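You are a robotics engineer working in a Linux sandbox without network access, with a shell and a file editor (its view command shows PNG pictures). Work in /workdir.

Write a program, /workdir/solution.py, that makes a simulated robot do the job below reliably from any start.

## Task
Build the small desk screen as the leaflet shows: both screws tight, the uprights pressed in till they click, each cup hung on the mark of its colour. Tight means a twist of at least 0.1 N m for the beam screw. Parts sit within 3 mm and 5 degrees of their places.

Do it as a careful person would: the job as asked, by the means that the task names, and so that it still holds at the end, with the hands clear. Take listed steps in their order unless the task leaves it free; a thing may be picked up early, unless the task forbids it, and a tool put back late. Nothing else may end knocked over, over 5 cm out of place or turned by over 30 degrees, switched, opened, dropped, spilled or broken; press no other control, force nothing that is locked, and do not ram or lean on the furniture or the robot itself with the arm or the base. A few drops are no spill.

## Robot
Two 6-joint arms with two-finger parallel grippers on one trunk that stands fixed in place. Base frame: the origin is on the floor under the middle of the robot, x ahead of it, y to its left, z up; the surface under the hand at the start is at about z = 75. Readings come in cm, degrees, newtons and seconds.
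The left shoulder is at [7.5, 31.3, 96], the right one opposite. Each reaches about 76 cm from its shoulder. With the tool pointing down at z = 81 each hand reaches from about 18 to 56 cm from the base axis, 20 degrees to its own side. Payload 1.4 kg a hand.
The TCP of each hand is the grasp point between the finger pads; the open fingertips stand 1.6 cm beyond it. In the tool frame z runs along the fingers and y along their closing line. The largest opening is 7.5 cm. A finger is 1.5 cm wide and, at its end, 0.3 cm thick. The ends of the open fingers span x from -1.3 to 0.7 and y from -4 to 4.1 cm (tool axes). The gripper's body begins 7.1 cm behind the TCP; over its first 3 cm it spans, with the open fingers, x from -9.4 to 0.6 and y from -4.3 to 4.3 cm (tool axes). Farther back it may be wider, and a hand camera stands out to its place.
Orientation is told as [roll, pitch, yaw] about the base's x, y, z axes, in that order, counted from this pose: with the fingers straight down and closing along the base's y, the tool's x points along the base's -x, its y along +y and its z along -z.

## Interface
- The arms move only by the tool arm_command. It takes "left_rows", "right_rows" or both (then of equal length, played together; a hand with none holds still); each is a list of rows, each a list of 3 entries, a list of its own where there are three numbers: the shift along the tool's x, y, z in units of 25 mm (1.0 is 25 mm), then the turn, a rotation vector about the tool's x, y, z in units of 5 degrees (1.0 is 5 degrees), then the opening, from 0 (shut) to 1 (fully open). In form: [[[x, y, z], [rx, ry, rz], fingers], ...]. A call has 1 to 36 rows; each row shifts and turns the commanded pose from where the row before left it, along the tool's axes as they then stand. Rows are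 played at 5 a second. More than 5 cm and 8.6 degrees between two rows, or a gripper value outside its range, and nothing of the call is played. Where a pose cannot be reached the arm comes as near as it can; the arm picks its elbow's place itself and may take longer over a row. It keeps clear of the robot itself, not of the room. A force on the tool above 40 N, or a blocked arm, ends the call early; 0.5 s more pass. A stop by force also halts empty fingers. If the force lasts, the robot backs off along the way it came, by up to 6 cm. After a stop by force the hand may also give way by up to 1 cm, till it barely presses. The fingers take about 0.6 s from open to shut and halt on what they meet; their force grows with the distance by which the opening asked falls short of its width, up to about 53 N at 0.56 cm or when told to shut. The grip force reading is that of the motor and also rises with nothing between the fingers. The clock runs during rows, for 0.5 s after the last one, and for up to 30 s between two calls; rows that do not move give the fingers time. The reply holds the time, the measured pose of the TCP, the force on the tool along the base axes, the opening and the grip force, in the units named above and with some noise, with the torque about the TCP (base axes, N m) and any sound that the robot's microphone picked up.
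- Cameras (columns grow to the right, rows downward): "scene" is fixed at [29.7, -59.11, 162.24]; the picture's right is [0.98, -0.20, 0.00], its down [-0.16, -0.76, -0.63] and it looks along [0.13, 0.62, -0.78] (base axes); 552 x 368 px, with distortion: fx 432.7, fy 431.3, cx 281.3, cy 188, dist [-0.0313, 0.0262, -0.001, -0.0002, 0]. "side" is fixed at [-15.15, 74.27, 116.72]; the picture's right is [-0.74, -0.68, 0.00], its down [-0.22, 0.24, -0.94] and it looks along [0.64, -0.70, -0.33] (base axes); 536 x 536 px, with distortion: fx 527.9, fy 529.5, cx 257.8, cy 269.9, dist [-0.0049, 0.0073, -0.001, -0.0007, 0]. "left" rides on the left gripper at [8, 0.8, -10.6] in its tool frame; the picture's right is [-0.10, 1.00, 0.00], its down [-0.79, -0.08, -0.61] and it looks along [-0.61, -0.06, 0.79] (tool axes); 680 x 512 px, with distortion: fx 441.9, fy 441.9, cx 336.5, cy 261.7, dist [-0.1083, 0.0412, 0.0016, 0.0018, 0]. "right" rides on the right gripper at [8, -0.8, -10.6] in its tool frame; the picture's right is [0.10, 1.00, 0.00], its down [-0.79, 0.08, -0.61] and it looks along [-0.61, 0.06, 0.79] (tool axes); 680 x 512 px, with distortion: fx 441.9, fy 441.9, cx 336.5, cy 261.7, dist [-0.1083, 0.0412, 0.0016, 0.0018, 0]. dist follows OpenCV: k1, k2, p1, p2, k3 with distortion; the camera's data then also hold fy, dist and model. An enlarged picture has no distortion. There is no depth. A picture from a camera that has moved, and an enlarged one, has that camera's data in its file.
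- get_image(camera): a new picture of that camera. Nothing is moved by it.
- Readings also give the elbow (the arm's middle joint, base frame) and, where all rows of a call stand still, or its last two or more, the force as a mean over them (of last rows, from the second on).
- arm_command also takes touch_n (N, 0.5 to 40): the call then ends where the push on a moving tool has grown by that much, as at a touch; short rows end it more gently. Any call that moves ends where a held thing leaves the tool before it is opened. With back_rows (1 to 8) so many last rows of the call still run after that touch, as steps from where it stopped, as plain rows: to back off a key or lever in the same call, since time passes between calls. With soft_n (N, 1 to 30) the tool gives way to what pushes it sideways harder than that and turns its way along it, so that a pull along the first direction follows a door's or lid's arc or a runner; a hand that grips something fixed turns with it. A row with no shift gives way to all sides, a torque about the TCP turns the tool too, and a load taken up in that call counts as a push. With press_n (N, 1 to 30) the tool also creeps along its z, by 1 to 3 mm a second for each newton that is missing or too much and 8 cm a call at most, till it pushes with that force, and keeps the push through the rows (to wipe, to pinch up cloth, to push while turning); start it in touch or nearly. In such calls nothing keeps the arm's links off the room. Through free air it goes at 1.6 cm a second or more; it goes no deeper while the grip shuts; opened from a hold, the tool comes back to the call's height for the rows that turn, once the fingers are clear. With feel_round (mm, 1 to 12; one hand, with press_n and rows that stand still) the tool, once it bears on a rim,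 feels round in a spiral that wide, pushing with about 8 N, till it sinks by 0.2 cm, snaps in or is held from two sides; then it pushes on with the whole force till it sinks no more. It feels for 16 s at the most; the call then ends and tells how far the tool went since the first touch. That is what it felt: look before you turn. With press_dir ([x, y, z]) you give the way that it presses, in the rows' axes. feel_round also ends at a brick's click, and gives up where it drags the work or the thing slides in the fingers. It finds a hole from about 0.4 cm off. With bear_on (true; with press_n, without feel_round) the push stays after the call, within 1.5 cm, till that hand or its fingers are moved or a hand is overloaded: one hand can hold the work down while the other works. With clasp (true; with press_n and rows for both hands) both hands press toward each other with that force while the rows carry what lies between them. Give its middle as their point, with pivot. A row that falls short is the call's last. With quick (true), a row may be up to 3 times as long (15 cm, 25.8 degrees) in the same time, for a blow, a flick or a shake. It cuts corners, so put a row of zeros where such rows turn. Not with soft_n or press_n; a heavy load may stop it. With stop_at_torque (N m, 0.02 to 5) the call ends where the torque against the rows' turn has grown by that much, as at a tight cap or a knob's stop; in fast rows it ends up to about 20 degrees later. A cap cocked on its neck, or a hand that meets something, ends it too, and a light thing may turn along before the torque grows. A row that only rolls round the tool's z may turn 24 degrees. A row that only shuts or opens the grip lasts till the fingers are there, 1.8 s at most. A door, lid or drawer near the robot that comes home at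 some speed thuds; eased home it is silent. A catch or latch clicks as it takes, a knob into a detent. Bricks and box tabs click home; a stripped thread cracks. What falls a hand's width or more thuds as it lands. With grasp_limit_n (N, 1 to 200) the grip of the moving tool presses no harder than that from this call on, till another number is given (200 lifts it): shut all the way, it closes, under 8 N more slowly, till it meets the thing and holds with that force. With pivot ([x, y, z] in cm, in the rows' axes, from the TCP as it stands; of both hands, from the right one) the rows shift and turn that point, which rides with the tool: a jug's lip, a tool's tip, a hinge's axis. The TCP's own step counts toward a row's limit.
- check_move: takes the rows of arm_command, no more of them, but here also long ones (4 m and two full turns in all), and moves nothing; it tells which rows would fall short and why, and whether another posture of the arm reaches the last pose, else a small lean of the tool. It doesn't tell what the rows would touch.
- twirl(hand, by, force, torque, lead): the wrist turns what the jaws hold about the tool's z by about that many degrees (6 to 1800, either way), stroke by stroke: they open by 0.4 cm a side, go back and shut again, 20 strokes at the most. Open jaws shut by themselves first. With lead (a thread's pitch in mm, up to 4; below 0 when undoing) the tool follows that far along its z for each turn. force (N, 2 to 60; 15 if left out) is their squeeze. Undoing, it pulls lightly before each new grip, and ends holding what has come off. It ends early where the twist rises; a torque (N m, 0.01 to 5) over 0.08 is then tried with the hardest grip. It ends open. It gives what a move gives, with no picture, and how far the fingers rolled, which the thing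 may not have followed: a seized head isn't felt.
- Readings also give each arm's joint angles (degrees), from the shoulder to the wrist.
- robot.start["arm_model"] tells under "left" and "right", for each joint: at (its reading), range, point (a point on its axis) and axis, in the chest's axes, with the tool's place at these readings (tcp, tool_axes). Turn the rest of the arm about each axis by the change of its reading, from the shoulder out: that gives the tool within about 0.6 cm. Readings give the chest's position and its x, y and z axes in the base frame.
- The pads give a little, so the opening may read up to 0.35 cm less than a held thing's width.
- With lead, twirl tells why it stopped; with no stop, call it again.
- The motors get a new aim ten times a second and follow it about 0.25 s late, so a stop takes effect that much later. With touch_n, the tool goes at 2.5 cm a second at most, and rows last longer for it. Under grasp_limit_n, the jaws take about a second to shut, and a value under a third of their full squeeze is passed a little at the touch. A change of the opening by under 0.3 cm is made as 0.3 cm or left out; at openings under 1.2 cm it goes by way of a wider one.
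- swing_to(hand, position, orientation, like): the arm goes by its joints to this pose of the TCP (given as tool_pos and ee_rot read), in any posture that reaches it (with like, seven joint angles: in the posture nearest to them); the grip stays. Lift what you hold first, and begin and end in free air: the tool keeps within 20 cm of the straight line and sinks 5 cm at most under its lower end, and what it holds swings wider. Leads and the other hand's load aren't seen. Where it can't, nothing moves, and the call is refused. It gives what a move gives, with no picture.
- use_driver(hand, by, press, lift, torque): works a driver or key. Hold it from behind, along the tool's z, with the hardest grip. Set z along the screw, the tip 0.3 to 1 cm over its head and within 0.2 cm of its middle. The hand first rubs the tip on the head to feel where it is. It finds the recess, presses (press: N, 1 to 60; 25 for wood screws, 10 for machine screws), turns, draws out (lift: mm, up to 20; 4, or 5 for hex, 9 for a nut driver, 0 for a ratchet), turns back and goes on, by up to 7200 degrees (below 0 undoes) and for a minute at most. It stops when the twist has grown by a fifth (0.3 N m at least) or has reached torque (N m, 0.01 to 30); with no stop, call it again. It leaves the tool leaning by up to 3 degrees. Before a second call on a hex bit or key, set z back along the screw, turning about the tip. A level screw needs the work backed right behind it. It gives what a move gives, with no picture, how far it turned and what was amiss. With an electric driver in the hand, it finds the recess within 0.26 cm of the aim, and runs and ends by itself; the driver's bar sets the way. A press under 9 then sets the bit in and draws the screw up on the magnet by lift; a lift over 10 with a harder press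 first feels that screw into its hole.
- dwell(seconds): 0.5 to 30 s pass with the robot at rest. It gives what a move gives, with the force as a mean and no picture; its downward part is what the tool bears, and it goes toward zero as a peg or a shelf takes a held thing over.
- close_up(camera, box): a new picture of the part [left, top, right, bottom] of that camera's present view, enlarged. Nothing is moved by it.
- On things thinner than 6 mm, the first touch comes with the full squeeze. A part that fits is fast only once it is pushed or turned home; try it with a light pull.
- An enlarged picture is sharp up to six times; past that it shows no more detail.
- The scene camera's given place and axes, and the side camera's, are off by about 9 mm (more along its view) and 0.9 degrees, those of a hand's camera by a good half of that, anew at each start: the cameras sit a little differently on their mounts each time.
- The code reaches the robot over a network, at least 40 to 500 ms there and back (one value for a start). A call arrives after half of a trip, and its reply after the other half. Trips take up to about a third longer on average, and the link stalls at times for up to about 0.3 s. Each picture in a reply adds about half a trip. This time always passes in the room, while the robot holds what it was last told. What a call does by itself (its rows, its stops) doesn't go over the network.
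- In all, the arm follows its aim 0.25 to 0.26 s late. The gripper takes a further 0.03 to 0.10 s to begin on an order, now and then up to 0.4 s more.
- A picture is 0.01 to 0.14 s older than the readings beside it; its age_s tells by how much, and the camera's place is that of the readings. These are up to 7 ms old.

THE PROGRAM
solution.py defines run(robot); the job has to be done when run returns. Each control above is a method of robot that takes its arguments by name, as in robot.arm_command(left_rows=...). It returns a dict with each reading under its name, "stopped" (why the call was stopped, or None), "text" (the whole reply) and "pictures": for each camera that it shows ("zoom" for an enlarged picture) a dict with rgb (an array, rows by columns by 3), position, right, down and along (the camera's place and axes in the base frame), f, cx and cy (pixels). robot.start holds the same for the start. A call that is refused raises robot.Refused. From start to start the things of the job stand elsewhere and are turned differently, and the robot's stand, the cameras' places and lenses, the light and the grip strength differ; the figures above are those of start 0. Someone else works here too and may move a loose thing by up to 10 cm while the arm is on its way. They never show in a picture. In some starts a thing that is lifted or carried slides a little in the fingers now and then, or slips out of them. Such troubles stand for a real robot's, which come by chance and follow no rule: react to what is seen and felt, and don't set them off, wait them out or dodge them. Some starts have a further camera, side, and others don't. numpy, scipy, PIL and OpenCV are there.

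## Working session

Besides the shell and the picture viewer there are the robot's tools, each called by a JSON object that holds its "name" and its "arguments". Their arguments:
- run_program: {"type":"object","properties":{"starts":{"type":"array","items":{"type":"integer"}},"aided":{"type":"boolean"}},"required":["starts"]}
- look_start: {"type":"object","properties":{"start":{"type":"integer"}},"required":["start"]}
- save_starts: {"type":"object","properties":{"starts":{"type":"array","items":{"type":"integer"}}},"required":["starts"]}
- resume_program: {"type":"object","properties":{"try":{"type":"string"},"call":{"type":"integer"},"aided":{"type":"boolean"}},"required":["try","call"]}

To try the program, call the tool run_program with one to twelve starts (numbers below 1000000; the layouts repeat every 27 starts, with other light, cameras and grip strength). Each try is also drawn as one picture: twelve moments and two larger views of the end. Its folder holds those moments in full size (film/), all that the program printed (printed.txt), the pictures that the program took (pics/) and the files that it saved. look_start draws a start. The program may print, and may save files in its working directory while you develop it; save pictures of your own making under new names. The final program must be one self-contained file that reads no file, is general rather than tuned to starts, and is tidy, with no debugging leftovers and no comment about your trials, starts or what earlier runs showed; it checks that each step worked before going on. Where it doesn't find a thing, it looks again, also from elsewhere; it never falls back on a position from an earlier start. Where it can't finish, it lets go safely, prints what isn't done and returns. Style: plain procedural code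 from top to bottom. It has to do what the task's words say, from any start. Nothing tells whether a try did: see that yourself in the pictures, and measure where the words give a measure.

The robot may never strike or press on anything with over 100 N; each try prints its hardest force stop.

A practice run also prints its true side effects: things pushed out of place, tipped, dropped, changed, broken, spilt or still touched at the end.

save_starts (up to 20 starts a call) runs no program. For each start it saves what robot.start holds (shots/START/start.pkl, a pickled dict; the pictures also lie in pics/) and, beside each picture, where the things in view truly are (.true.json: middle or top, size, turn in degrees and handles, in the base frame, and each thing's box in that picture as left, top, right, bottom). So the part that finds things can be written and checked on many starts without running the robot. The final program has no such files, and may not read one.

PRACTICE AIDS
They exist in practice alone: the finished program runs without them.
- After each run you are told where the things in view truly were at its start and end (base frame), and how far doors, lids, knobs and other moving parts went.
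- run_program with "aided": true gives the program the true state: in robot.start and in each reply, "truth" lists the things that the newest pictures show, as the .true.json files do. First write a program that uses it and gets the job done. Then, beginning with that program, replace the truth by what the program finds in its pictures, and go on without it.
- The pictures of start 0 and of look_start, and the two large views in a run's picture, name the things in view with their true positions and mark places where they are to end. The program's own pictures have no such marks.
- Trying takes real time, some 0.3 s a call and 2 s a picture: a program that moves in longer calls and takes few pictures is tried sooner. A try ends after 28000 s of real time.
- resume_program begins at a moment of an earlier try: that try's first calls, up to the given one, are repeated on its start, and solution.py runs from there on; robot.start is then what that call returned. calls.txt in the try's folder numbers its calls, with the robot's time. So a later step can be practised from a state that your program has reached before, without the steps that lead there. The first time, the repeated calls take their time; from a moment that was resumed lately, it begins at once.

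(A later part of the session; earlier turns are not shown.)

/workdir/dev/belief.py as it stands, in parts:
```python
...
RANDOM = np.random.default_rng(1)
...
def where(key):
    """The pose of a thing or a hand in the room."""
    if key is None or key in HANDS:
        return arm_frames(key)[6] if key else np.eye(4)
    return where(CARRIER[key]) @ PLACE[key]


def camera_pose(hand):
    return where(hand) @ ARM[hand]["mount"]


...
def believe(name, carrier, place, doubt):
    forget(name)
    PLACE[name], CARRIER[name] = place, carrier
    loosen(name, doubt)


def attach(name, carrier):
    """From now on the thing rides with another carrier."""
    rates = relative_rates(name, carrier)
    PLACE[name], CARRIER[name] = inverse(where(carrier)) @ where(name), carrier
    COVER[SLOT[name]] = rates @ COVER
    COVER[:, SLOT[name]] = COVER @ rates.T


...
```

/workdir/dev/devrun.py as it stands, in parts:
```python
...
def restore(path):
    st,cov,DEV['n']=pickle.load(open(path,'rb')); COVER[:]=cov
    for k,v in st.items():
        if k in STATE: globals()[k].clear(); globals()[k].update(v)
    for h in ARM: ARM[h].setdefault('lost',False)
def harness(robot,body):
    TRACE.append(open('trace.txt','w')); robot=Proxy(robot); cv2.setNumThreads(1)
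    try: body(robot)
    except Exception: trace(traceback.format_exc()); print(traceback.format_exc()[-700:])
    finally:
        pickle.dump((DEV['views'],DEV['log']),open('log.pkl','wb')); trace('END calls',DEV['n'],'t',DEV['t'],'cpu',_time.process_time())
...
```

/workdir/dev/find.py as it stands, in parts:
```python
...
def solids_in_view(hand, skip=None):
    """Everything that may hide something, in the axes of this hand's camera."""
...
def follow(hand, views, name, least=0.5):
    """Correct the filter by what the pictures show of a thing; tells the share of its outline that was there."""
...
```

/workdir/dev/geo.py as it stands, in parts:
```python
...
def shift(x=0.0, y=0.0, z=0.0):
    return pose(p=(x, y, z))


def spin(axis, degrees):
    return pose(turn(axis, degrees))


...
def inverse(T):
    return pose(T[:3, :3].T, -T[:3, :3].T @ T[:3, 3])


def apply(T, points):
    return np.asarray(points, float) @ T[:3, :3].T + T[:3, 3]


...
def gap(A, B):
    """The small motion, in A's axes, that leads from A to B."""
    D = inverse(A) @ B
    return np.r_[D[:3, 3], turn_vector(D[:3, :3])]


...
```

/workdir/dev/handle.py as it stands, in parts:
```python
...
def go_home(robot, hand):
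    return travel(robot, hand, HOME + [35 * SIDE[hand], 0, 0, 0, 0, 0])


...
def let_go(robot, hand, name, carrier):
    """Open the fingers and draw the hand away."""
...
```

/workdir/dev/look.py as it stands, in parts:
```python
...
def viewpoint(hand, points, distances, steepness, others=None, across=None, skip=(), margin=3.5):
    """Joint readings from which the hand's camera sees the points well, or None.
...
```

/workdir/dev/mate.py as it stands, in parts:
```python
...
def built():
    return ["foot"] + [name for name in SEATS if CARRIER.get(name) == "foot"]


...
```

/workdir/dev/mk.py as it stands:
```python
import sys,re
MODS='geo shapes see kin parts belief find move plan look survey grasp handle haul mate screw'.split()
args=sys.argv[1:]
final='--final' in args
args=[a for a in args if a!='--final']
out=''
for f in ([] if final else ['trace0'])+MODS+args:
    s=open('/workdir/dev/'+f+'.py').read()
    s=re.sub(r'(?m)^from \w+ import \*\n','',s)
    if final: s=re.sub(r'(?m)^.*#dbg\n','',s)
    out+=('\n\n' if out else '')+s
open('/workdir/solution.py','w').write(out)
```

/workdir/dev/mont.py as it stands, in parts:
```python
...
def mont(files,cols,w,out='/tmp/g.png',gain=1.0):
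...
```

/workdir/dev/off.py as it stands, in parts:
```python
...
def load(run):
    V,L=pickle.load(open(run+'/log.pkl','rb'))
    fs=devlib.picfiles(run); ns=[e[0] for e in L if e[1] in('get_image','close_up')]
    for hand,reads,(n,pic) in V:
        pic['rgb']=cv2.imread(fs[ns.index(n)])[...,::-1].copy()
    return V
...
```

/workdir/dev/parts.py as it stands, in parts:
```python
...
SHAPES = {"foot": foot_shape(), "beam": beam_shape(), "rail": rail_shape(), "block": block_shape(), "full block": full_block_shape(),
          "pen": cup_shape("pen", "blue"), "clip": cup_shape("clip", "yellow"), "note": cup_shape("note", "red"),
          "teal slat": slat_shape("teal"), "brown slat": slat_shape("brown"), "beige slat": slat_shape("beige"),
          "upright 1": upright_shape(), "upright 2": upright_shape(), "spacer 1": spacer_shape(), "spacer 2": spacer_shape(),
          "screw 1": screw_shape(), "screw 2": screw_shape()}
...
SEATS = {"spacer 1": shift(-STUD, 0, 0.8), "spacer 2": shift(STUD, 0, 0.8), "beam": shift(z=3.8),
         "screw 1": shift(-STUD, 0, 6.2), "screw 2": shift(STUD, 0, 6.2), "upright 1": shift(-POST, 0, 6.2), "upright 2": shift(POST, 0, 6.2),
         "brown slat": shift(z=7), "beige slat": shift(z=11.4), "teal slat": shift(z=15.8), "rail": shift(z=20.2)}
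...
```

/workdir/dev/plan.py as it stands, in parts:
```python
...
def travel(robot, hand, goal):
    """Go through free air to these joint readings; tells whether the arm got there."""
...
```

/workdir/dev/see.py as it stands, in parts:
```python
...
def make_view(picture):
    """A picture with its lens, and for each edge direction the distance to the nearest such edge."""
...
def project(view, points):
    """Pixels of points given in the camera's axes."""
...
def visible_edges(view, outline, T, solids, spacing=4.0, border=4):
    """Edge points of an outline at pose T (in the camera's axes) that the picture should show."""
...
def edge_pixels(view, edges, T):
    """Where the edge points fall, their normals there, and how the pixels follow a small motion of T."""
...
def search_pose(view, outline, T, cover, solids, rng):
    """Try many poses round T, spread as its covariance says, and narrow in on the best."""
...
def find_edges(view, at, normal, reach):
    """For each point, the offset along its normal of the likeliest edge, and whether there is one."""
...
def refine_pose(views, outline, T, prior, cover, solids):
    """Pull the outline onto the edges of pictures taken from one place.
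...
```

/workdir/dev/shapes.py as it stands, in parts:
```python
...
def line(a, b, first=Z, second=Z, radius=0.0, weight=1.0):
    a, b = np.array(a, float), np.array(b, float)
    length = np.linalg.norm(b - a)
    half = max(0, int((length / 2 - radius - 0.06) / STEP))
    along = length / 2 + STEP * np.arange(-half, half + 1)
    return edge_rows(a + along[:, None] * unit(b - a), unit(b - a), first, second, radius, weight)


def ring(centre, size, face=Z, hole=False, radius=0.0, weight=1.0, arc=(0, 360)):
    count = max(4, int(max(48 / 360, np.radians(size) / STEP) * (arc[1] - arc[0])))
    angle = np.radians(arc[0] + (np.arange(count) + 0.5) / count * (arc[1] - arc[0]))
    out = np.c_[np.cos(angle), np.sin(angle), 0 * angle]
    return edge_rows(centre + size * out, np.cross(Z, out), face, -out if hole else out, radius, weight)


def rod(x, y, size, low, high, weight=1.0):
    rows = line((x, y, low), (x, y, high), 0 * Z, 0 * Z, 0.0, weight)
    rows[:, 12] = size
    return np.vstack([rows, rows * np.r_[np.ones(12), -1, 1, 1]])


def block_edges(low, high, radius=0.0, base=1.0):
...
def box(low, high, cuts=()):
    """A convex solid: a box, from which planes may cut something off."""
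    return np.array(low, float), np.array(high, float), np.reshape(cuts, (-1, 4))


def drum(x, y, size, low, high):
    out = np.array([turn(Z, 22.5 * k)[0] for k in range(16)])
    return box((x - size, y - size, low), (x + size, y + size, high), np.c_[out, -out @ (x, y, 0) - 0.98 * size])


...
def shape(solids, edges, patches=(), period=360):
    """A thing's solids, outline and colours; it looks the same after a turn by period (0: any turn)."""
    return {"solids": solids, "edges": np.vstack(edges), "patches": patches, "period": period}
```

```bash
cd /workdir/dev; W=240 ./tv 030 "track"
```

```text
  grasp left upright 1 merit 7.90 8.00 8.00 at [0.00 0.00 9.00] lean 30.00 2.05
  travel left [-3.32 43.09 54.74 78.47 29.54 84.97] corners 2
  is there upright 1 0.92 0.88
  is there upright 1 0.90 0.83
   settle left [-0.04 0.02 -0.03 0.08 -0.23 -0.02] 7
  gripped upright 1 2.02 2.05 [0.03 -0.04 0.02 -0.04 0.22 -0.00]
  in hand upright 1 [-0.01 -0.05 0.02 -0.23 0.54 -0.37] 2.02
  travel left [-22.27 39.81 59.93 64.34 24.98 59.53] corners 3
  viewpoint right [51.83 14.42 81.46] 3 [41.08 -5.14 95.00] 1.44 1.00
  travel right [16.95 51.74 80.60 21.85 49.79 -72.72] corners 2
  watch left upright 1 0.93 [0.12 -0.09 4.04 0.32 -0.74 0.07]
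  watch right upright 1 0.76 [0.15 0.06 4.07 0.52 -0.70 0.31]
CHECKPOINT fetched call 1299 t 1993.90 cpu 3.45
   settle left [0.02 -0.04 0.02 -0.12 0.22 -0.10] 6
  watch left upright 1 0.95 [-0.11 0.15 2.30 0.27 -0.16 0.14]
  watch right upright 1 0.80 [-0.15 0.18 2.27 0.31 -0.13 0.20]
   settle left [0.00 0.01 0.03 -0.04 0.32 0.01] 11
  watch left upright 1 0.96 [0.03 0.11 2.22 0.12 -0.35 -0.08]
  watch right upright 1 0.80 [-0.00 0.14 2.17 0.15 -0.29 -0.03]
   settle left [0.04 -0.00 0.05 -0.02 0.11 -0.01] 2
  watch left upright 1 0.96 [-0.13 0.02 2.21 0.01 -0.06 0.05]
  watch right upright 1 0.83 [-0.14 0.05 2.19 0.03 -0.04 0.08]
   settle left [0.02 -0.02 0.07 -0.10 0.22 -0.03] 2
  watch left upright 1 0.95 [0.00 0.11 2.17 0.13 -0.26 -0.03]
  watch right upright 1 0.83 [-0.00 0.13 2.15 0.14 -0.26 -0.01]
   settle left [-0.00 -0.02 0.10 -0.05 0.20 0.06] 2
  watch left upright 1 0.96 [-0.11 0.03 2.17 0.01 -0.13 -0.02]
  watch right upright 1 0.82 [-0.11 0.04 2.14 0.01 -0.13 -0.02]
   dip 0.20 [-0.11 0.03 2.13 -0.01 -0.12 -0.01]
   dip 0.60 [-0.08 -0.04 1.87 -0.31 -0.28 -0.04]
   dip 1.00 [-0.00 -0.12 1.40 -0.75 -0.59 -0.06]
  watch left upright 1 0.96 [0.08 -0.05 1.41 -0.67 -0.61 -0.15]
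  watch right upright 1 0.86 [0.06 -0.00 1.39 -0.61 -0.58 -0.11]
ENTER upright 1 0 False [0.06 -0.00 1.39 -0.61 -0.58 -0.11]
LOWER [0.08 -0.14 0.25 -0.23 -0.39 0.01]
  watch left upright 1 0.96 [0.09 -0.04 0.32 -0.05 -0.32 -0.04]
  watch right upright 1 0.88 [0.06 0.00 0.30 0.02 -0.27 0.02]
CHECKPOINT lowered call 1349 t 2028.20 cpu 12.92
  watch left upright 1 0.96 [0.05 0.00 0.26 0.12 -0.14 -0.00]
  watch right upright 1 0.96 [0.04 0.02 0.22 0.14 -0.13 0.06]
PRESS 6 [-2.00 0.80 3.70] [0.00 0.02 0.04] [0.05 -0.06 0.36 -0.30 -0.08 -0.01] (((53.80 41.50 84.50) -98.00 0) ((52.10 15.20 88.10) -140.00 1))
  watch left upright 1 0.97 [0.03 0.02 0.24 0.19 -0.09 0.01]
  watch right upright 1 0.94 [0.03 0.03 0.21 0.19 -0.11 0.08]
PRESS 10 [3.20 -2.10 11.10] [0.01 0.08 0.00] [0.01 0.06 0.10 -0.13 -0.06 -0.05] (((53.80 41.50 84.50) -98.00 0) ((52.10 15.20 88.00) -140.00 1))
  watch left upright 1 0.96 [0.02 0.01 0.20 0.17 -0.08 0.07]
  watch right upright 1 0.95 [0.02 0.02 0.19 0.18 -0.07 0.11]
PRESS 14 [1.00 -1.40 13.60] [-0.06 0.12 -0.03] [-0.08 0.10 0.07 -0.03 0.03 -0.01] (((53.80 41.50 84.50) -98.00 0) ((52.10 15.20 88.00) -140.00 0))
  watch left upright 1 0.95 [0.09 0.00 0.15 0.14 -0.18 0.06]
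  watch right upright 1 0.96 [0.07 0.03 0.14 0.19 -0.11 0.13]
PRESS 18 [-2.70 0.20 16.70] [-0.10 0.09 0.02] [-0.00 0.09 0.11 -0.01 -0.08 -0.00] (((53.80 41.50 84.50) -98.00 0) ((52.10 15.20 88.00) -140.00 0))
REPLY 1370 arm_command heard: snap
  watch left upright 1 0.95 [0.22 -0.08 -0.02 0.02 -0.28 0.07]
  watch right upright 1 0.93 [0.15 0.04 0.07 0.26 -0.05 0.15]
PRESS 22 [-1.90 0.50 21.30] [-0.18 0.00 0.04] [-0.10 -0.01 0.40 -0.17 0.12 0.10] (((53.80 41.50 84.50) -98.00 0) ((52.00 15.10 87.90) -140.00 0))
  watch left upright 1 0.94 [0.32 -0.22 -0.23 -0.22 -0.36 0.09]
  watch right upright 1 0.85 [0.22 0.03 0.13 0.22 -0.19 0.07]
PRESS 26 [-0.40 -0.80 25.50] [-0.17 0.10 0.04] [-0.04 0.09 0.41 0.02 -0.01 -0.01] (((53.80 41.50 84.50) -98.00 0) ((52.00 15.10 87.90) -140.00 0))
  watch left upright 1 0.98 [0.42 -0.22 -0.48 -0.50 -0.58 -0.06]
  watch right upright 1 0.00 [0.42 -0.22 -0.48 -0.50 -0.58 -0.07]
PRESS 30 [0.40 -0.50 27.40] [-0.12 0.23 0.03] [-0.08 0.49 0.33 -0.19 0.07 -0.01] (((53.80 41.50 84.50) -98.00 0) ((52.00 15.10 87.90) -140.00 0))
REPLY 1385 arm_command stopped in row 6 (left hand): the arm was blocked; the commanded pose is now the measured one
STOPPED left stopped in row 6 (left hand): the arm was blocked; the commanded pose is now the measured one
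  watch left upright 1 0.96 [0.05 0.01 0.45 0.33 0.31 -0.02]
  watch right upright 1 0.96 [0.06 0.01 0.47 0.33 0.31 0.11]
PRESS 34 [-0.80 -0.40 7.50] [-0.03 0.08 0.04] [-0.04 -1.08 -0.42 -0.22 0.46 0.09] (((53.80 41.50 84.50) -98.00 0) ((52.00 15.10 87.90) -140.00 0))
REPLY 1390 arm_command stopped in row 6 (left hand): the arm was blocked; the commanded pose is now the measured one
STOPPED left stopped in row 6 (left hand): the arm was blocked; the commanded pose is now the measured one
  watch left upright 1 0.97 [0.05 0.01 0.51 0.42 0.70 -0.06]
  watch right upright 1 0.93 [0.05 0.01 0.46 0.39 0.56 0.06]
PRESS 38 [-1.70 0.30 6.50] [0.06 0.35 0.10] [-0.15 -0.49 0.83 -0.79 0.26 0.00] (((53.80 41.50 84.50) -98.00 0) ((52.00 15.10 87.90) -140.00 0))
  watch left upright 1 0.97 [0.04 0.01 0.49 0.38 0.65 0.05]
  watch right upright 1 0.92 [0.05 0.01 0.48 0.36 0.61 0.07]
CHECKPOINT pressed call 1399 t 2063.00 cpu 26.26
END calls 1399 t 2063.00 cpu 26.26
```

```bash
cd /workdir/dev; grep "pulse\|watch\|settle" ../runs/030_start0/trace.txt | sed -n '17,85p' | sed 's/ thr.*//; s/ sd .*//' | cut -c1-120; python3 -c "
import mont,glob
fs=sorted(glob.glob('/workdir/runs/030_start0/ov_*'))
mont.mont(fs[8:12]+fs[-4:],4,420)"
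```

```text
    pulse left [0.00 0.29 0.00 -0.45 0.45 0.24] got [0.20 0.49 0.00 -0.29 0.43 0.28]
   settle left [-0.21 0.36 0.20 0.62 0.66 -0.11]
    pulse left [0.00 -0.28 0.00 -0.45 0.05 -0.23] got [-0.00 -0.24 -0.02 -0.05 0.04 -0.39]
   settle left [-0.16 0.34 0.06 0.55 0.53 0.06]
    pulse left [0.00 0.00 0.00 -0.45 -0.00 0.30] got [-0.01 -0.00 0.01 -0.19 0.01 0.42]
   settle left [-0.11 0.21 0.05 0.29 0.43 -0.14]
    pulse left [0.00 0.00 0.00 -0.41 -0.23 -0.26] got [0.01 0.02 -0.08 -0.17 -0.48 -0.23]
   settle left [-0.16 0.06 0.04 0.02 0.56 -0.05]
    pulse left [0.00 0.00 0.00 -0.23 0.45 -0.07] got [-0.03 -0.02 0.09 -0.32 0.47 -0.00]
   settle left [0.02 -0.04 0.02 -0.12 0.22 -0.10]
  watch left upright 1 0.95 [-0.11 0.15 2.30 0.27 -0.16 0.14]
  watch right upright 1 0.80 [-0.15 0.18 2.27 0.31 -0.13 0.20]
   settle left [0.11 -0.13 -0.02 -0.31 0.13 -0.20]
    pulse left [0.00 0.00 0.00 0.32 -0.32 -0.15] got [0.10 -0.01 0.01 0.21 -0.56 -0.09]
   settle left [-0.08 -0.11 0.02 -0.28 0.50 -0.03]
    pulse left [0.00 0.00 0.00 0.07 0.45 -0.09] got [-0.01 -0.00 -0.00 0.01 0.55 -0.23]
   settle left [0.05 0.01 -0.00 -0.01 0.23 0.09]
    pulse left [0.00 0.00 0.00 0.04 -0.31 0.28] got [-0.06 -0.00 -0.00 0.30 -0.36 0.42]
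   settle left [-0.10 0.11 0.03 0.10 0.50 -0.06]
    pulse left [0.00 0.00 0.00 -0.33 0.28 -0.24] got [0.02 -0.01 0.01 -0.28 0.09 -0.31]
   settle left [-0.04 0.03 0.01 -0.01 0.41 0.04]
    pulse left [0.00 0.00 0.00 -0.08 0.18 0.22] got [-0.05 0.00 0.00 -0.50 0.09 0.10]
   settle left [0.09 -0.22 -0.02 -0.42 0.19 0.05]
    pulse left [0.00 0.00 0.00 0.45 0.09 -0.11] got [-0.03 0.02 -0.03 1.06 0.08 -0.17]
   settle left [-0.18 0.34 0.05 0.51 0.61 0.09]
    pulse left [0.00 0.00 0.00 -0.45 0.02 0.32] got [0.03 -0.00 0.05 -0.95 0.00 0.29]
   settle left [0.06 -0.12 0.00 -0.26 0.23 0.03]
    pulse left [0.00 0.00 0.00 0.30 0.00 -0.21] got [-0.05 0.00 0.03 0.55 0.00 -0.11]
   settle left [-0.08 0.15 0.05 0.19 0.46 0.02]
    pulse left [0.00 0.00 0.00 -0.36 0.01 0.14] got [-0.00 0.01 -0.07 -0.47 0.03 0.20]
   settle left [0.04 -0.06 0.02 -0.18 0.26 -0.06]
    pulse left [0.00 0.00 0.00 0.18 -0.24 -0.26] got [-0.01 -0.04 0.07 0.18 -0.23 -0.28]
   settle left [0.00 0.01 0.03 -0.04 0.32 0.01]
  watch left upright 1 0.96 [0.03 0.11 2.22 0.12 -0.35 -0.08]
  watch right upright 1 0.80 [-0.00 0.14 2.17 0.15 -0.29 -0.03]
   settle left [-0.04 -0.08 0.08 -0.15 0.29 0.03]
    pulse left [0.00 0.00 0.00 0.06 0.37 -0.04] got [-0.04 -0.03 0.01 0.03 0.43 -0.02]
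   settle left [0.04 -0.00 0.05 -0.02 0.11 -0.01]
  watch left upright 1 0.96 [-0.13 0.02 2.21 0.01 -0.06 0.05]
  watch right upright 1 0.83 [-0.14 0.05 2.19 0.03 -0.04 0.08]
   settle left [0.11 0.02 0.06 -0.03 0.04 -0.08]
    pulse left [0.00 0.00 0.00 0.06 -0.44 -0.04] got [-0.03 0.07 -0.03 0.02 -0.41 0.03]
   settle left [0.02 -0.02 0.07 -0.10 0.22 -0.03]
  watch left upright 1 0.95 [0.00 0.11 2.17 0.13 -0.26 -0.03]
  watch right upright 1 0.83 [-0.00 0.13 2.15 0.14 -0.26 -0.01]
   settle left [-0.04 -0.07 0.10 -0.14 0.26 0.01]
    pulse left [0.00 0.00 0.00 0.05 0.35 -0.09] got [0.02 -0.03 0.04 -0.04 0.30 -0.11]
   settle left [-0.00 -0.02 0.10 -0.05 0.20 0.06]
  watch left upright 1 0.96 [-0.11 0.03 2.17 0.01 -0.13 -0.02]
  watch right upright 1 0.82 [-0.11 0.04 2.14 0.01 -0.13 -0.02]
  watch left upright 1 0.96 [0.08 -0.05 1.41 -0.67 -0.61 -0.15]
  watch right upright 1 0.86 [0.06 -0.00 1.39 -0.61 -0.58 -0.11]
  watch left upright 1 0.96 [0.09 -0.04 0.32 -0.05 -0.32 -0.04]
  watch right upright 1 0.88 [0.06 0.00 0.30 0.02 -0.27 0.02]
  watch left upright 1 0.96 [0.05 0.00 0.26 0.12 -0.14 -0.00]
  watch right upright 1 0.96 [0.04 0.02 0.22 0.14 -0.13 0.06]
  watch left upright 1 0.97 [0.03 0.02 0.24 0.19 -0.09 0.01]
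  watch right upright 1 0.94 [0.03 0.03 0.21 0.19 -0.11 0.08]
  watch left upright 1 0.96 [0.02 0.01 0.20 0.17 -0.08 0.07]
  watch right upright 1 0.95 [0.02 0.02 0.19 0.18 -0.07 0.11]
  watch left upright 1 0.95 [0.09 0.00 0.15 0.14 -0.18 0.06]
  watch right upright 1 0.96 [0.07 0.03 0.14 0.19 -0.11 0.13]
  watch left upright 1 0.95 [0.22 -0.08 -0.02 0.02 -0.28 0.07]
  watch right upright 1 0.93 [0.15 0.04 0.07 0.26 -0.05 0.15]
  watch left upright 1 0.94 [0.32 -0.22 -0.23 -0.22 -0.36 0.09]
  watch right upright 1 0.85 [0.22 0.03 0.13 0.22 -0.19 0.07]
  watch left upright 1 0.98 [0.42 -0.22 -0.48 -0.50 -0.58 -0.06]
  watch right upright 1 0.00 [0.42 -0.22 -0.48 -0.50 -0.58 -0.07]
  watch left upright 1 0.96 [0.05 0.01 0.45 0.33 0.31 -0.02]
```

View /tmp/g.png

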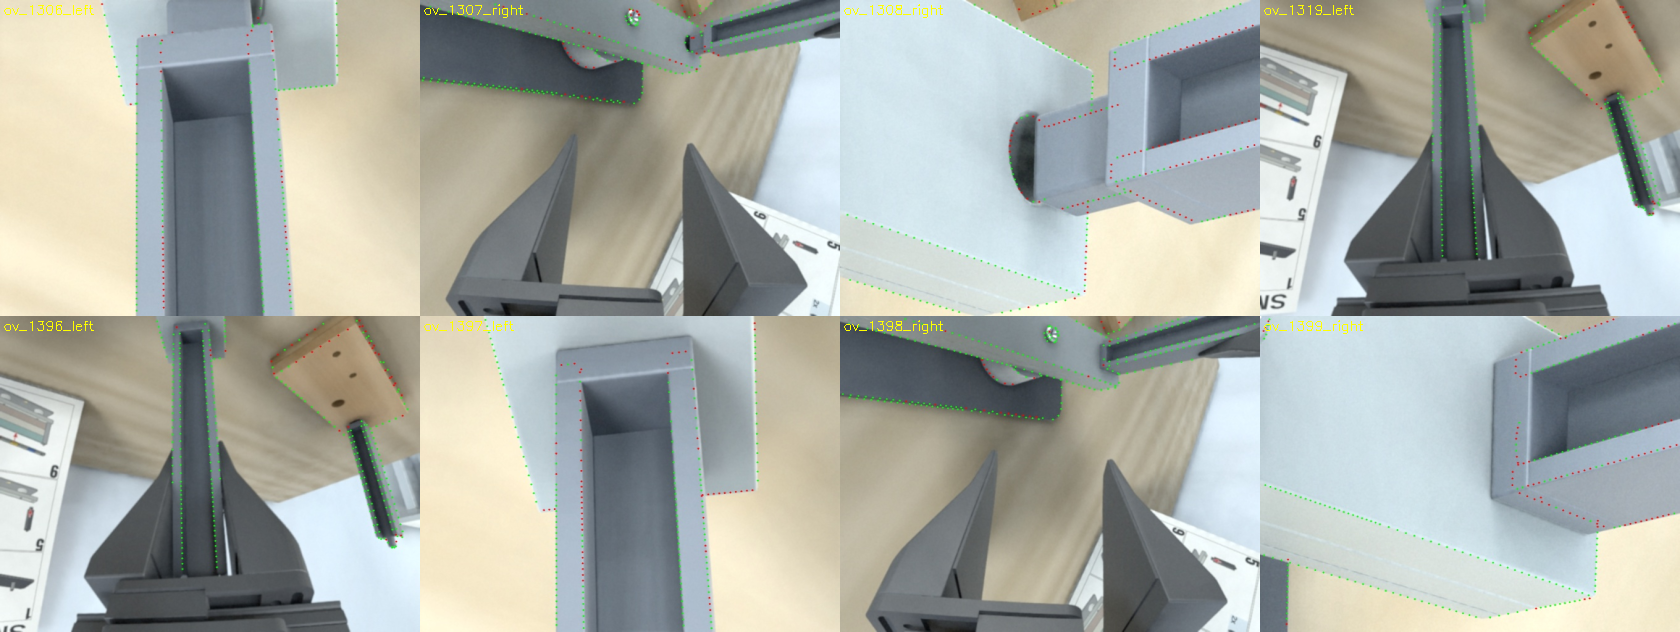

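```bash
cd /workdir/dev; python3 -c "
import mont,glob
f=sorted(glob.glob('/workdir/runs/030_start0/pics/*zoom.png'),key=lambda x:int(x.split('/')[-1].split('_')[0]))
a=sorted(glob.glob('/workdir/runs/030_start0/pics/*left.png'),key=lambda x:int(x.split('/')[-1].split('_')[0]))
mont.mont([f[0],f[1],f[3],a[-len(a)+1],f[-2],f[-1]],3,600,gain=1.5)"
```

```text
(no output)
```

View /tmp/g.png

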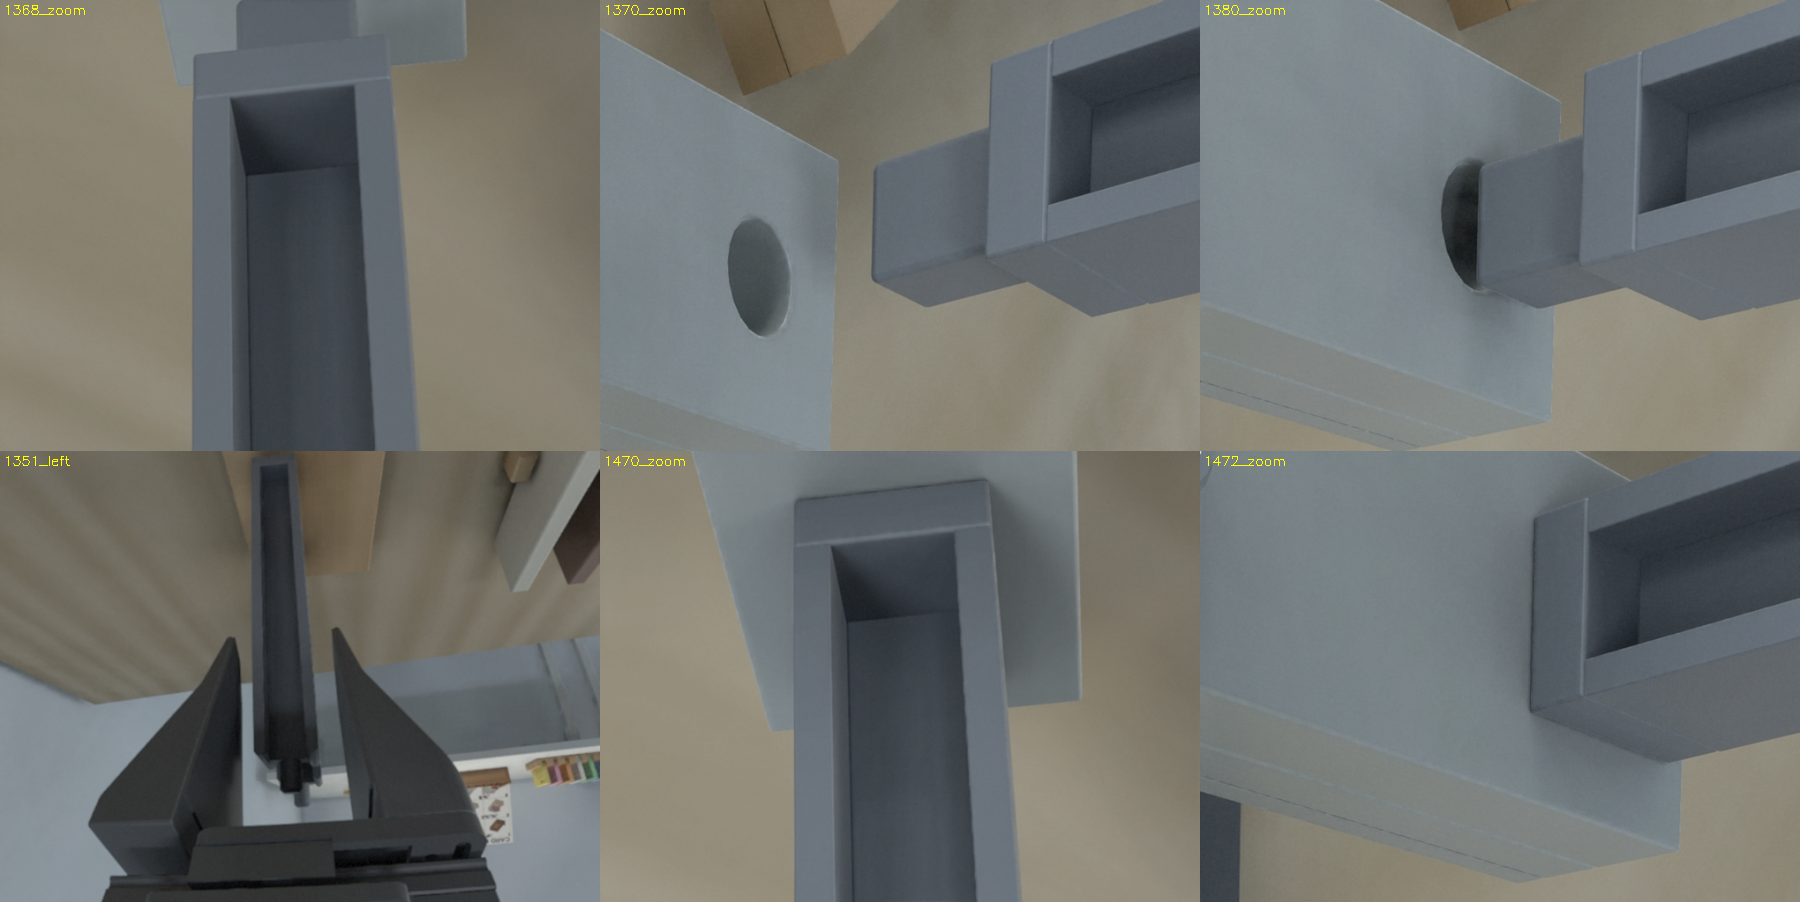

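```bash
cd /workdir/dev; cat devlib.py | head -40; ls ../runs/030_start0/pics | head -30 | tr '\n' ' '; grep SHOW ../runs/030_start0/trace.txt | head -8; cat ../runs/030_start0/pics/1370_zoom.json | head -c 700
```

```text
from see import *
import pickle,glob,json,os
from scipy.spatial.transform import Rotation as Rot
np.set_printoptions(precision=2,suppress=True,linewidth=170)
KIND={'screen foot':('foot',2.4),'round spacer':('spacer',1.5),'short beam':('beam',1.2),'felt slat':('slat',2.2),'top rail':('rail',0.7),'grooved upright':('upright',7.0),'beam screw':('screw',-0.8),'fittings block':('block',1.1),'pen cup':('pen',4.4),'clip cup':('clip',2.7),'note cup':('note',3.4)}
def cam_pose(p): return pose(np.c_[p['right'],p['down'],p['along']],p['position'])
def ortho(T):
    u,_,v=np.linalg.svd(T[:3,:3]); return pose(u@v,T[:3,3])
def truth_of(start):
    seen={}
    for f in glob.glob(f'/workdir/shots/{start}/pics/*.true.json'):
        for t in json.load(open(f))['things']: seen[(t['name'],tuple(t['centre']))]=t
    return [seen[k] for k in sorted(seen)]
def truth_poses(things):
    out=[]
    for t in things:
        if t['name'] in KIND:
            k,dz=KIND[t['name']]; c=t['centre']; out.append([k,flat_pose(c[0],c[1],t['yaw'],c[2]-dz)])
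    return out
def draw(view,items,solids_of=None,gain=1.6,scale=1):
    im=(255*(np.clip(view['rgb'],0,255)/255)**(1/gain)).astype(np.uint8)[...,::-1]
    im=cv2.resize(im,None,fx=scale,fy=scale,interpolation=cv2.INTER_CUBIC)
    for i,(o,T) in enumerate(items):
        sol=[(T2,)+s for j,(o2,T2) in enumerate(items) if j!=i for s in o2['solids']]
        e=visible_edges(view,o,T,sol)
        if len(e['local'])==0: continue
        at,n,_,_=edge_pixels(view,e,T)
        off,there,_=find_edges(view,at,n,2)
        for p,ok in zip((at+0.5)*scale-0.5,there&(abs(off)<1.2)):
            cv2.circle(im,(int(p[0]*8),int(p[1]*8)),7,(0,255,0) if ok else (0,0,255),-1,cv2.LINE_AA,3)
    return im
def run_dir(n,st=None): return glob.glob(f'/workdir/runs/{n:03d}_start{"*" if st is None else st}')[0]
def picfiles(run): return sorted([f for f in glob.glob(f'{run}/pics/*.png') if '/000_' not in f],key=lambda f:int(f.split('/')[-1].split('_')[0]))
def run_log(n,st=None):
    run=run_dir(n,st)
    L=pickle.load(open(run+'/log.pkl','rb'))
    if 'rgb' not in L[0]['pic']:
        for e,f in zip(L,picfiles(run)): e['pic']['rgb']=cv2.imread(f)[...,::-1].copy()
    return L
def cam_mount(h):
1349_left.json 1349_left.png 1351_left.json 1351_left.png 1362_left.json 1362_left.png 1367_left.json 1367_left.png 1368_zoom.json 1368_zoom.png 1369_right.json 1369_right.png 1370_zoom.json 1370_zoom.png 1377_left.json 1377_left.png 1378_zoom.json 1378_zoom.png 1379_right.json 1379_right.png 1380_zoom.json 1380_zoom.png 1391_left.json 1391_left.png 1392_zoom.json 1392_zoom.png 1393_right.json 1393_right.png 1394_zoom.json 1394_zoom.png   SHOW 1277 left 1 t 1959.20
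  SHOW 1279 left 1 t 1962.70
  SHOW 1290 left 1 t 1977.40
  SHOW 1295 left 2 t 1990.10
  SHOW 1297 right 2 t 1990.10
  SHOW 1305 left 2 t 1998.80
  SHOW 1307 right 2 t 1998.80
  SHOW 1319 left 2 t 2010.70
{"position": [42.73, -6.28, 96.37], "right": [0.5945, 0.4474, 0.6682], "down": [0.6027, -0.798, -0.002], "along": [0.5323, 0.4039, -0.744], "f": 2043.4, "cx": -295.1, "cy": 1221.2, "age_s": 0.027}
```

```bash
cd /workdir/dev; cat > t13.py <<'EOF'
from devrun import *
import json,glob
from scipy.optimize import minimize
np.set_printoptions(precision=3,suppress=True,linewidth=190)
R='/workdir/runs/030_start0/'
def pic(n):
    f=glob.glob(R+f'pics/{n}_*.png')[0]; p=json.load(open(f[:-4]+'.json')); p['rgb']=cv2.imread(f)[...,::-1].copy(); return p
def up(half=0.66,peg=1.8,base=0.8,top=14.2,pin=1.1,web=0.45,hx=1.4,hy=1.025,gr=0.655):
    flanges = [((-hx, -hy, base), (hx, -gr, top)), ((-hx, gr, base), (hx, hy, top))]
    blk=((-hx,-hy,0),(hx,hy,base)); pg=((-half,-half,-peg),(half,half,0))
    solids = [box(*f) for f in flanges] + [box((-web, -0.7, 0), (web, 0.7, top)), box(*blk), drum(0, 0, 0.4, top, top+pin), box(*pg)]
    edges = [block_edges(*f, 0.02) for f in flanges]+[block_edges(*blk,0.03),block_edges(*pg,0.05)]
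    edges += [rod(0, 0, 0.405, top+0.1, top+pin-0.15), ring((0, 0, top+pin), 0.405, radius=0.2)]
    edges += [line((s*web,-gr,base),(s*web,gr,base),s*X,Z) for s in (-1,1)]+[line((s*web,t*gr,base),(s*web,t*gr,top),s*X,-t*Y,weight=0.5) for s in (-1,1) for t in (-1,1)]
    return shape(solids, edges, [], 180)
restore(R+'cp_fetched.pkl')
sets=[]
name='upright 1'
for hand,ns in (('left',(1367,1368)),('right',(1369,1370))):
    T=inverse(camera_pose(hand))@shift(z=1.3)@where(name)
    sets.append(([make_view(pic(n)) for n in ns],T,solids_in_view(hand,name)[:5]))
print([f.split('/')[-1] for f in glob.glob(R+'pics/13[0-6]*.png')])
def score(o,show=False):
    tot=0; ims=[]
    for i,(views,T,sol) in enumerate(sets):
        cov=np.diag([.4,.4,.6,2,2,2])**2
        if show: T=search_pose(views[1],o,T,cov,sol,RANDOM)
        for _ in range(2): T,_,_,share,c=refine_pose(views,o,T,T,cov,sol)
        if show: sets[i]=(views,T,sol)
        for v in views:
            e=visible_edges(v,o,T,sol); at,n,_,d=edge_pixels(v,e,T); off,there,sh=find_edges(v,at,n,5)
            tot+=np.mean(there/(1+(off/1.2)**2))
            if show:
                im=(255*(v['smooth']/160).clip(0,1)**0.8).astype(np.uint8)[...,::-1].copy()
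                for p,ok in zip(at,there&(abs(off)<1.3)): cv2.circle(im,(int(p[0]*8),int(p[1]*8)),7,(0,255,0) if ok else (0,0,255),-1,cv2.LINE_AA,3)
                ims.append(im)
    if show:
        import mont; mont.mont(ims,2,680)
    return tot
P=dict(half=0.66,peg=1.8,base=0.8,web=0.45,hx=1.4,hy=1.025,gr=0.655)
print(score(up(**P),True))
for it in range(2):
  for k,st in dict(half=.025,peg=.05,base=.025,web=.04,gr=0.015,hx=0.03).items():
    vals=P[k]+st*np.arange(-4,5); sc=[score(up(**{**P,k:v})) for v in vals]; P[k]=vals[np.argmax(sc)]; print(k,P[k],np.array(sc))
  print(score(up(**P),True))
EOF
python3 t13.py
```

```text
['1362_left.png', '1349_left.png', '1367_left.png', '1368_zoom.png', '1351_left.png', '1369_right.png']
2.663656279818431
half 0.685 [2.606 2.625 2.65  2.63  2.687 2.709 2.595 2.521 2.543]
peg 1.75 [2.664 2.667 2.709 2.735 2.709 2.671 2.629 2.65  2.646]
base 0.7000000000000001 [2.924 2.854 2.767 2.758 2.735 2.717 2.699 2.696 2.693]
web 0.61 [2.964 2.94  2.931 2.928 2.924 2.918 2.92  2.943 2.965]
gr 0.64 [2.716 2.758 2.877 3.1   2.965 2.743 2.555 2.404 2.223]
hx 1.3099999999999998 [3.091 3.12  3.112 3.12  3.1   3.106 3.102 3.046 2.944]
3.107485040664881
half 0.66 [3.073 3.049 3.095 3.154 3.11  3.038 2.98  2.98  2.995]
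peg 1.75 [3.082 3.087 3.083 3.113 3.154 3.104 3.026 3.037 3.038]
base 0.625 [3.052 3.172 3.061 3.153 3.154 3.058 2.957 2.966 2.921]
web 0.57 [3.12  3.133 3.164 3.177 3.172 3.176 3.144 3.085 2.968]
gr 0.64 [2.636 2.752 2.691 2.964 3.177 3.008 2.734 2.525 2.397]
hx 1.2799999999999998 [2.963 3.02  3.077 3.186 3.177 3.13  3.073 3.012 2.991]
3.1896688995858717
```

View /tmp/g.png

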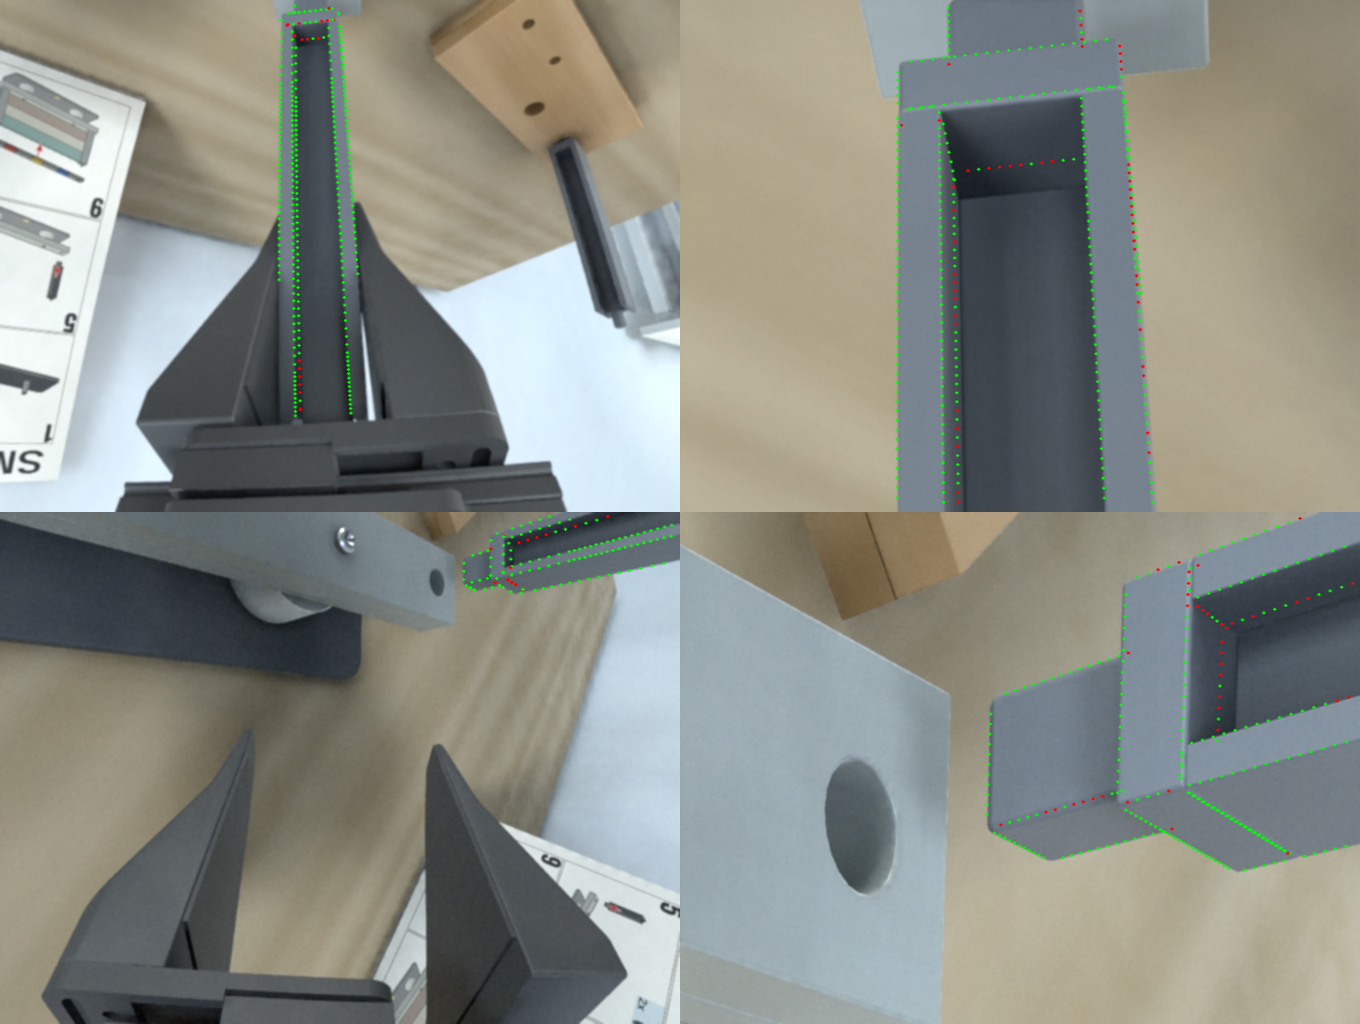

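```bash
cd /workdir/dev; cat > x1.py <<'EOF'
def body(robot):
    restore('/workdir/runs/030_start0/cp_pressed.pkl')
    hand,name='left','upright 1'
    go_home(robot,'right')
    let_go(robot,hand,name,'foot'); believe(name,'beam',inverse(SEATS['beam'])@SEATS[name]@shift(z=0.15),[.05,.05,.2,.5,.5,1]); attach(name,'foot')
    go_home(robot,'left')
    out=[]
    for hand,across in (('left',X),('left',Y),('right',X+Y),('right',X-Y)):
        pts=apply(where(name),[(0,0,0),(0,0,8),(0,0,15.5),(2,0,15),(-2,0,15)])
        g=viewpoint(hand,pts,(20,36),30,across=across)
        if g is None or not travel(robot,hand,g): continue
        pics=[robot.get_image(camera=hand)['pictures'][hand]]; view=make_view(pics[0])
        for n in built(): follow(hand,[view],n)
        for z in (0.5,14):
            p=apply(inverse(camera_pose(hand))@where(name),[(0,0,z)]); half=3*view['f'][0]/p[0,2]*view['size']/view['size'][1]
            m=np.clip(project(view,p)[0],half,view['size']-half)
            pics.append(robot.close_up(camera=hand,box=np.r_[m-half,m+half].round().astype(int).tolist())['pictures']['zoom'])
        out.append((pics,inverse(camera_pose(hand))@where(name),solids_in_view(hand,name),inverse(camera_pose(hand))@where('beam'),solids_in_view(hand,'beam')))
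        go_home(robot,hand)
    pickle.dump(out,open('views.pkl','wb'))
def run(robot): harness(robot,body)
EOF
python3 mk.py devrun x1
```

```text
(no output)
```

{"name": "resume_program", "arguments": {"try": "030_start0", "call": 1399, "aided": true}}

```text
start 0: the program ran to its end; ended at 2144 s after 36 calls; force stops 0; side effects: none; picture: runs/031_start0/film.png
truly, at the start (base frame, cm): screen foot middle [61.5, 7.0, 77.4], turned -90.0 degrees; round spacer middle [72.6, 31.4, 76.5], turned -164.0 degrees; round spacer middle [63.0, 36.4, 76.5], turned -167.0 degrees; short beam middle [42.4, -13.1, 76.2], turned -84.0 degrees; felt slat middle [34.7, 29.9, 77.8], turned -92.0 degrees; felt slat middle [38.5, 29.8, 77.8], turned -92.0 degrees; felt slat middle [30.9, 30.0, 77.8], turned -92.0 degrees; top rail middle [33.5, -12.7, 75.7], turned -92.0 degrees; pen cup middle [53.1, -14.9, 79.4], turned -84.0 degrees; clip cup middle [52.9, -22.1, 77.7], turned -92.0 degrees; note cup middle [52.6, -33.1, 78.4], turned -83.0 degrees; beam screw middle [49.5, 32.5, 77.2], turned 172.0 degrees; grooved upright middle [53.8, 41.5, 84.5], turned -98.0 degrees; beam screw middle [49.0, 28.5, 77.2], turned 172.0 degrees; grooved upright middle [53.0, 35.5, 84.5], turned -98.0 degrees; slat rest middle [34.7, 29.9, 76.0], turned -92.0 degrees
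truly, at the end (base frame, cm): screen foot middle [38.8, 4.1, 77.4], turned -140.0 degrees; round spacer middle [46.4, 10.5, 77.3], turned 75.0 degrees; round spacer middle [31.0, -2.2, 77.3], turned 78.0 degrees; short beam middle [38.8, 4.1, 80.0], turned -140.0 degrees; felt slat middle [34.7, 29.9, 77.8], turned -92.0 degrees; felt slat middle [38.5, 29.8, 77.8], turned -92.0 degrees; felt slat middle [30.9, 30.0, 77.8], turned -92.0 degrees; top rail middle [26.2, -31.1, 75.7], turned -86.0 degrees; pen cup middle [54.9, -43.8, 79.4], turned -89.0 degrees; clip cup middle [52.9, -22.1, 77.7], turned -92.0 degrees; note cup middle [52.6, -33.1, 78.4], turned -83.0 degrees; grooved upright middle [53.8, 41.5, 84.5], turned -98.0 degrees; beam screw middle [46.5, 10.5, 80.4], turned 58.0 degrees; grooved upright middle [52.0, 15.1, 87.9], turned -140.0 degrees; slat rest middle [34.7, 29.9, 76.0], turned -92.0 degrees; fittings block middle [51.5, 35.5, 76.1], turned -98.0 degrees
```

```bash
cd /workdir/dev; python3 - <<'EOF'
s=open('t13.py').read()
s=s.replace("print([f.split","for pics,T,sol,_,_ in pickle.load(open('/workdir/runs/031_start0/views.pkl','rb')): sets.append(([make_view(p) for p in pics],T@shift(z=-0.15),[x for x in sol if x[2][2]-x[1][2]!=2.4]))\n0 and print([f.split")
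s=s[:s.index("P=dict(")]+'''P=dict(half=0.66,peg=1.8,base=0.6,web=0.3,hx=1.35,hy=1.025,gr=0.64,top=14.2,pin=1.1)
print(score(up(**P),True))
for it in range(2):
  for k,st in dict(top=0.07,pin=0.05,hx=0.025,web=.04,half=.025,peg=.05,base=.025,gr=0.012,hy=0.012).items():
    vals=P[k]+st*np.arange(-3,4); sc=[score(up(**{**P,k:v})) for v in vals]; P[k]=vals[np.argmax(sc)]; print(k,round(P[k],3),np.array(sc))
  print(score(up(**P),True))
for (pics,_,_,B,sol),(views,T,_) in zip(pickle.load(open('/workdir/runs/031_start0/views.pkl','rb')),sets[2:]):
    B=refine_pose(views,SHAPES['beam'],B,B,np.diag([.2,.2,.2,1,1,1])**2,sol)[0]
    print(gap(B@shift(-17.2,0,2.4),T),gap(B@shift(-17.2,0,2.4),T@spin(Z,180)))
'''
s=s.replace("mont.mont(ims,2,680)","mont.mont(ims[4:],3,560)")
open('t13.py','w').write(s)
EOF
time python3 t13.py
```

```text
11.312000180084901
top 14.06 [11.254 11.521 11.411 11.314 11.265 11.148 10.913]
pin 1.1 [11.488 11.5   11.52  11.521 11.506 11.445 11.33 ]
hx 1.375 [10.753 11.032 11.395 11.521 11.533 11.372 11.137]
web 0.38 [11.434 11.445 11.487 11.533 11.525 11.635 11.55 ]
half 0.635 [11.632 11.614 11.64  11.635 11.595 11.464 11.487]
peg 1.8 [11.595 11.585 11.636 11.64  11.554 11.462 11.513]
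base 0.675 [11.332 11.404 11.483 11.64  11.756 11.744 11.792]
gr 0.64 [10.705 10.962 11.367 11.792 11.652 10.964 10.224]
hy 1.025 [10.666 11.092 11.629 11.792 11.628 11.384 11.095]
11.731395177648949
top 13.92 [11.886 11.926 11.789 11.722 11.821 11.705 11.677]
pin 1.0 [11.897 11.928 11.891 11.926 11.92  11.89  11.829]
hx 1.375 [11.345 11.69  11.78  11.928 11.731 11.617 11.319]
web 0.38 [11.72  11.752 11.76  11.928 11.829 11.687 11.644]
half 0.635 [11.916 11.892 11.908 11.928 11.865 11.839 11.84 ]
peg 1.8 [11.852 11.876 11.893 11.928 11.806 11.82  11.826]
base 0.675 [11.695 11.856 11.816 11.928 11.835 11.748 11.673]
gr 0.64 [10.737 11.033 11.424 11.928 11.79  11.164 10.436]
hy 1.025 [10.685 11.255 11.723 11.928 11.756 11.365 10.902]
12.06713862875667
[-0.117 -0.223  0.493  0.543 -0.357  0.08 ] [  -0.117   -0.223    0.493    0.561    0.853 -179.918]
[ 0.133 -0.293  0.254  0.097 -0.089  0.186] [   0.133   -0.293    0.254    0.14     0.152 -179.814]
[0.544 0.163 0.56  0.3   0.071 0.045] [   0.544    0.163    0.56    -0.112    0.471 -179.955]
[ 0.568  0.161  0.624  0.253 -0.22   0.162] [   0.568    0.161    0.624    0.345    0.397 -179.837]
real	1m38.722s
user	1m39.153s
sys	0m0.337s
```

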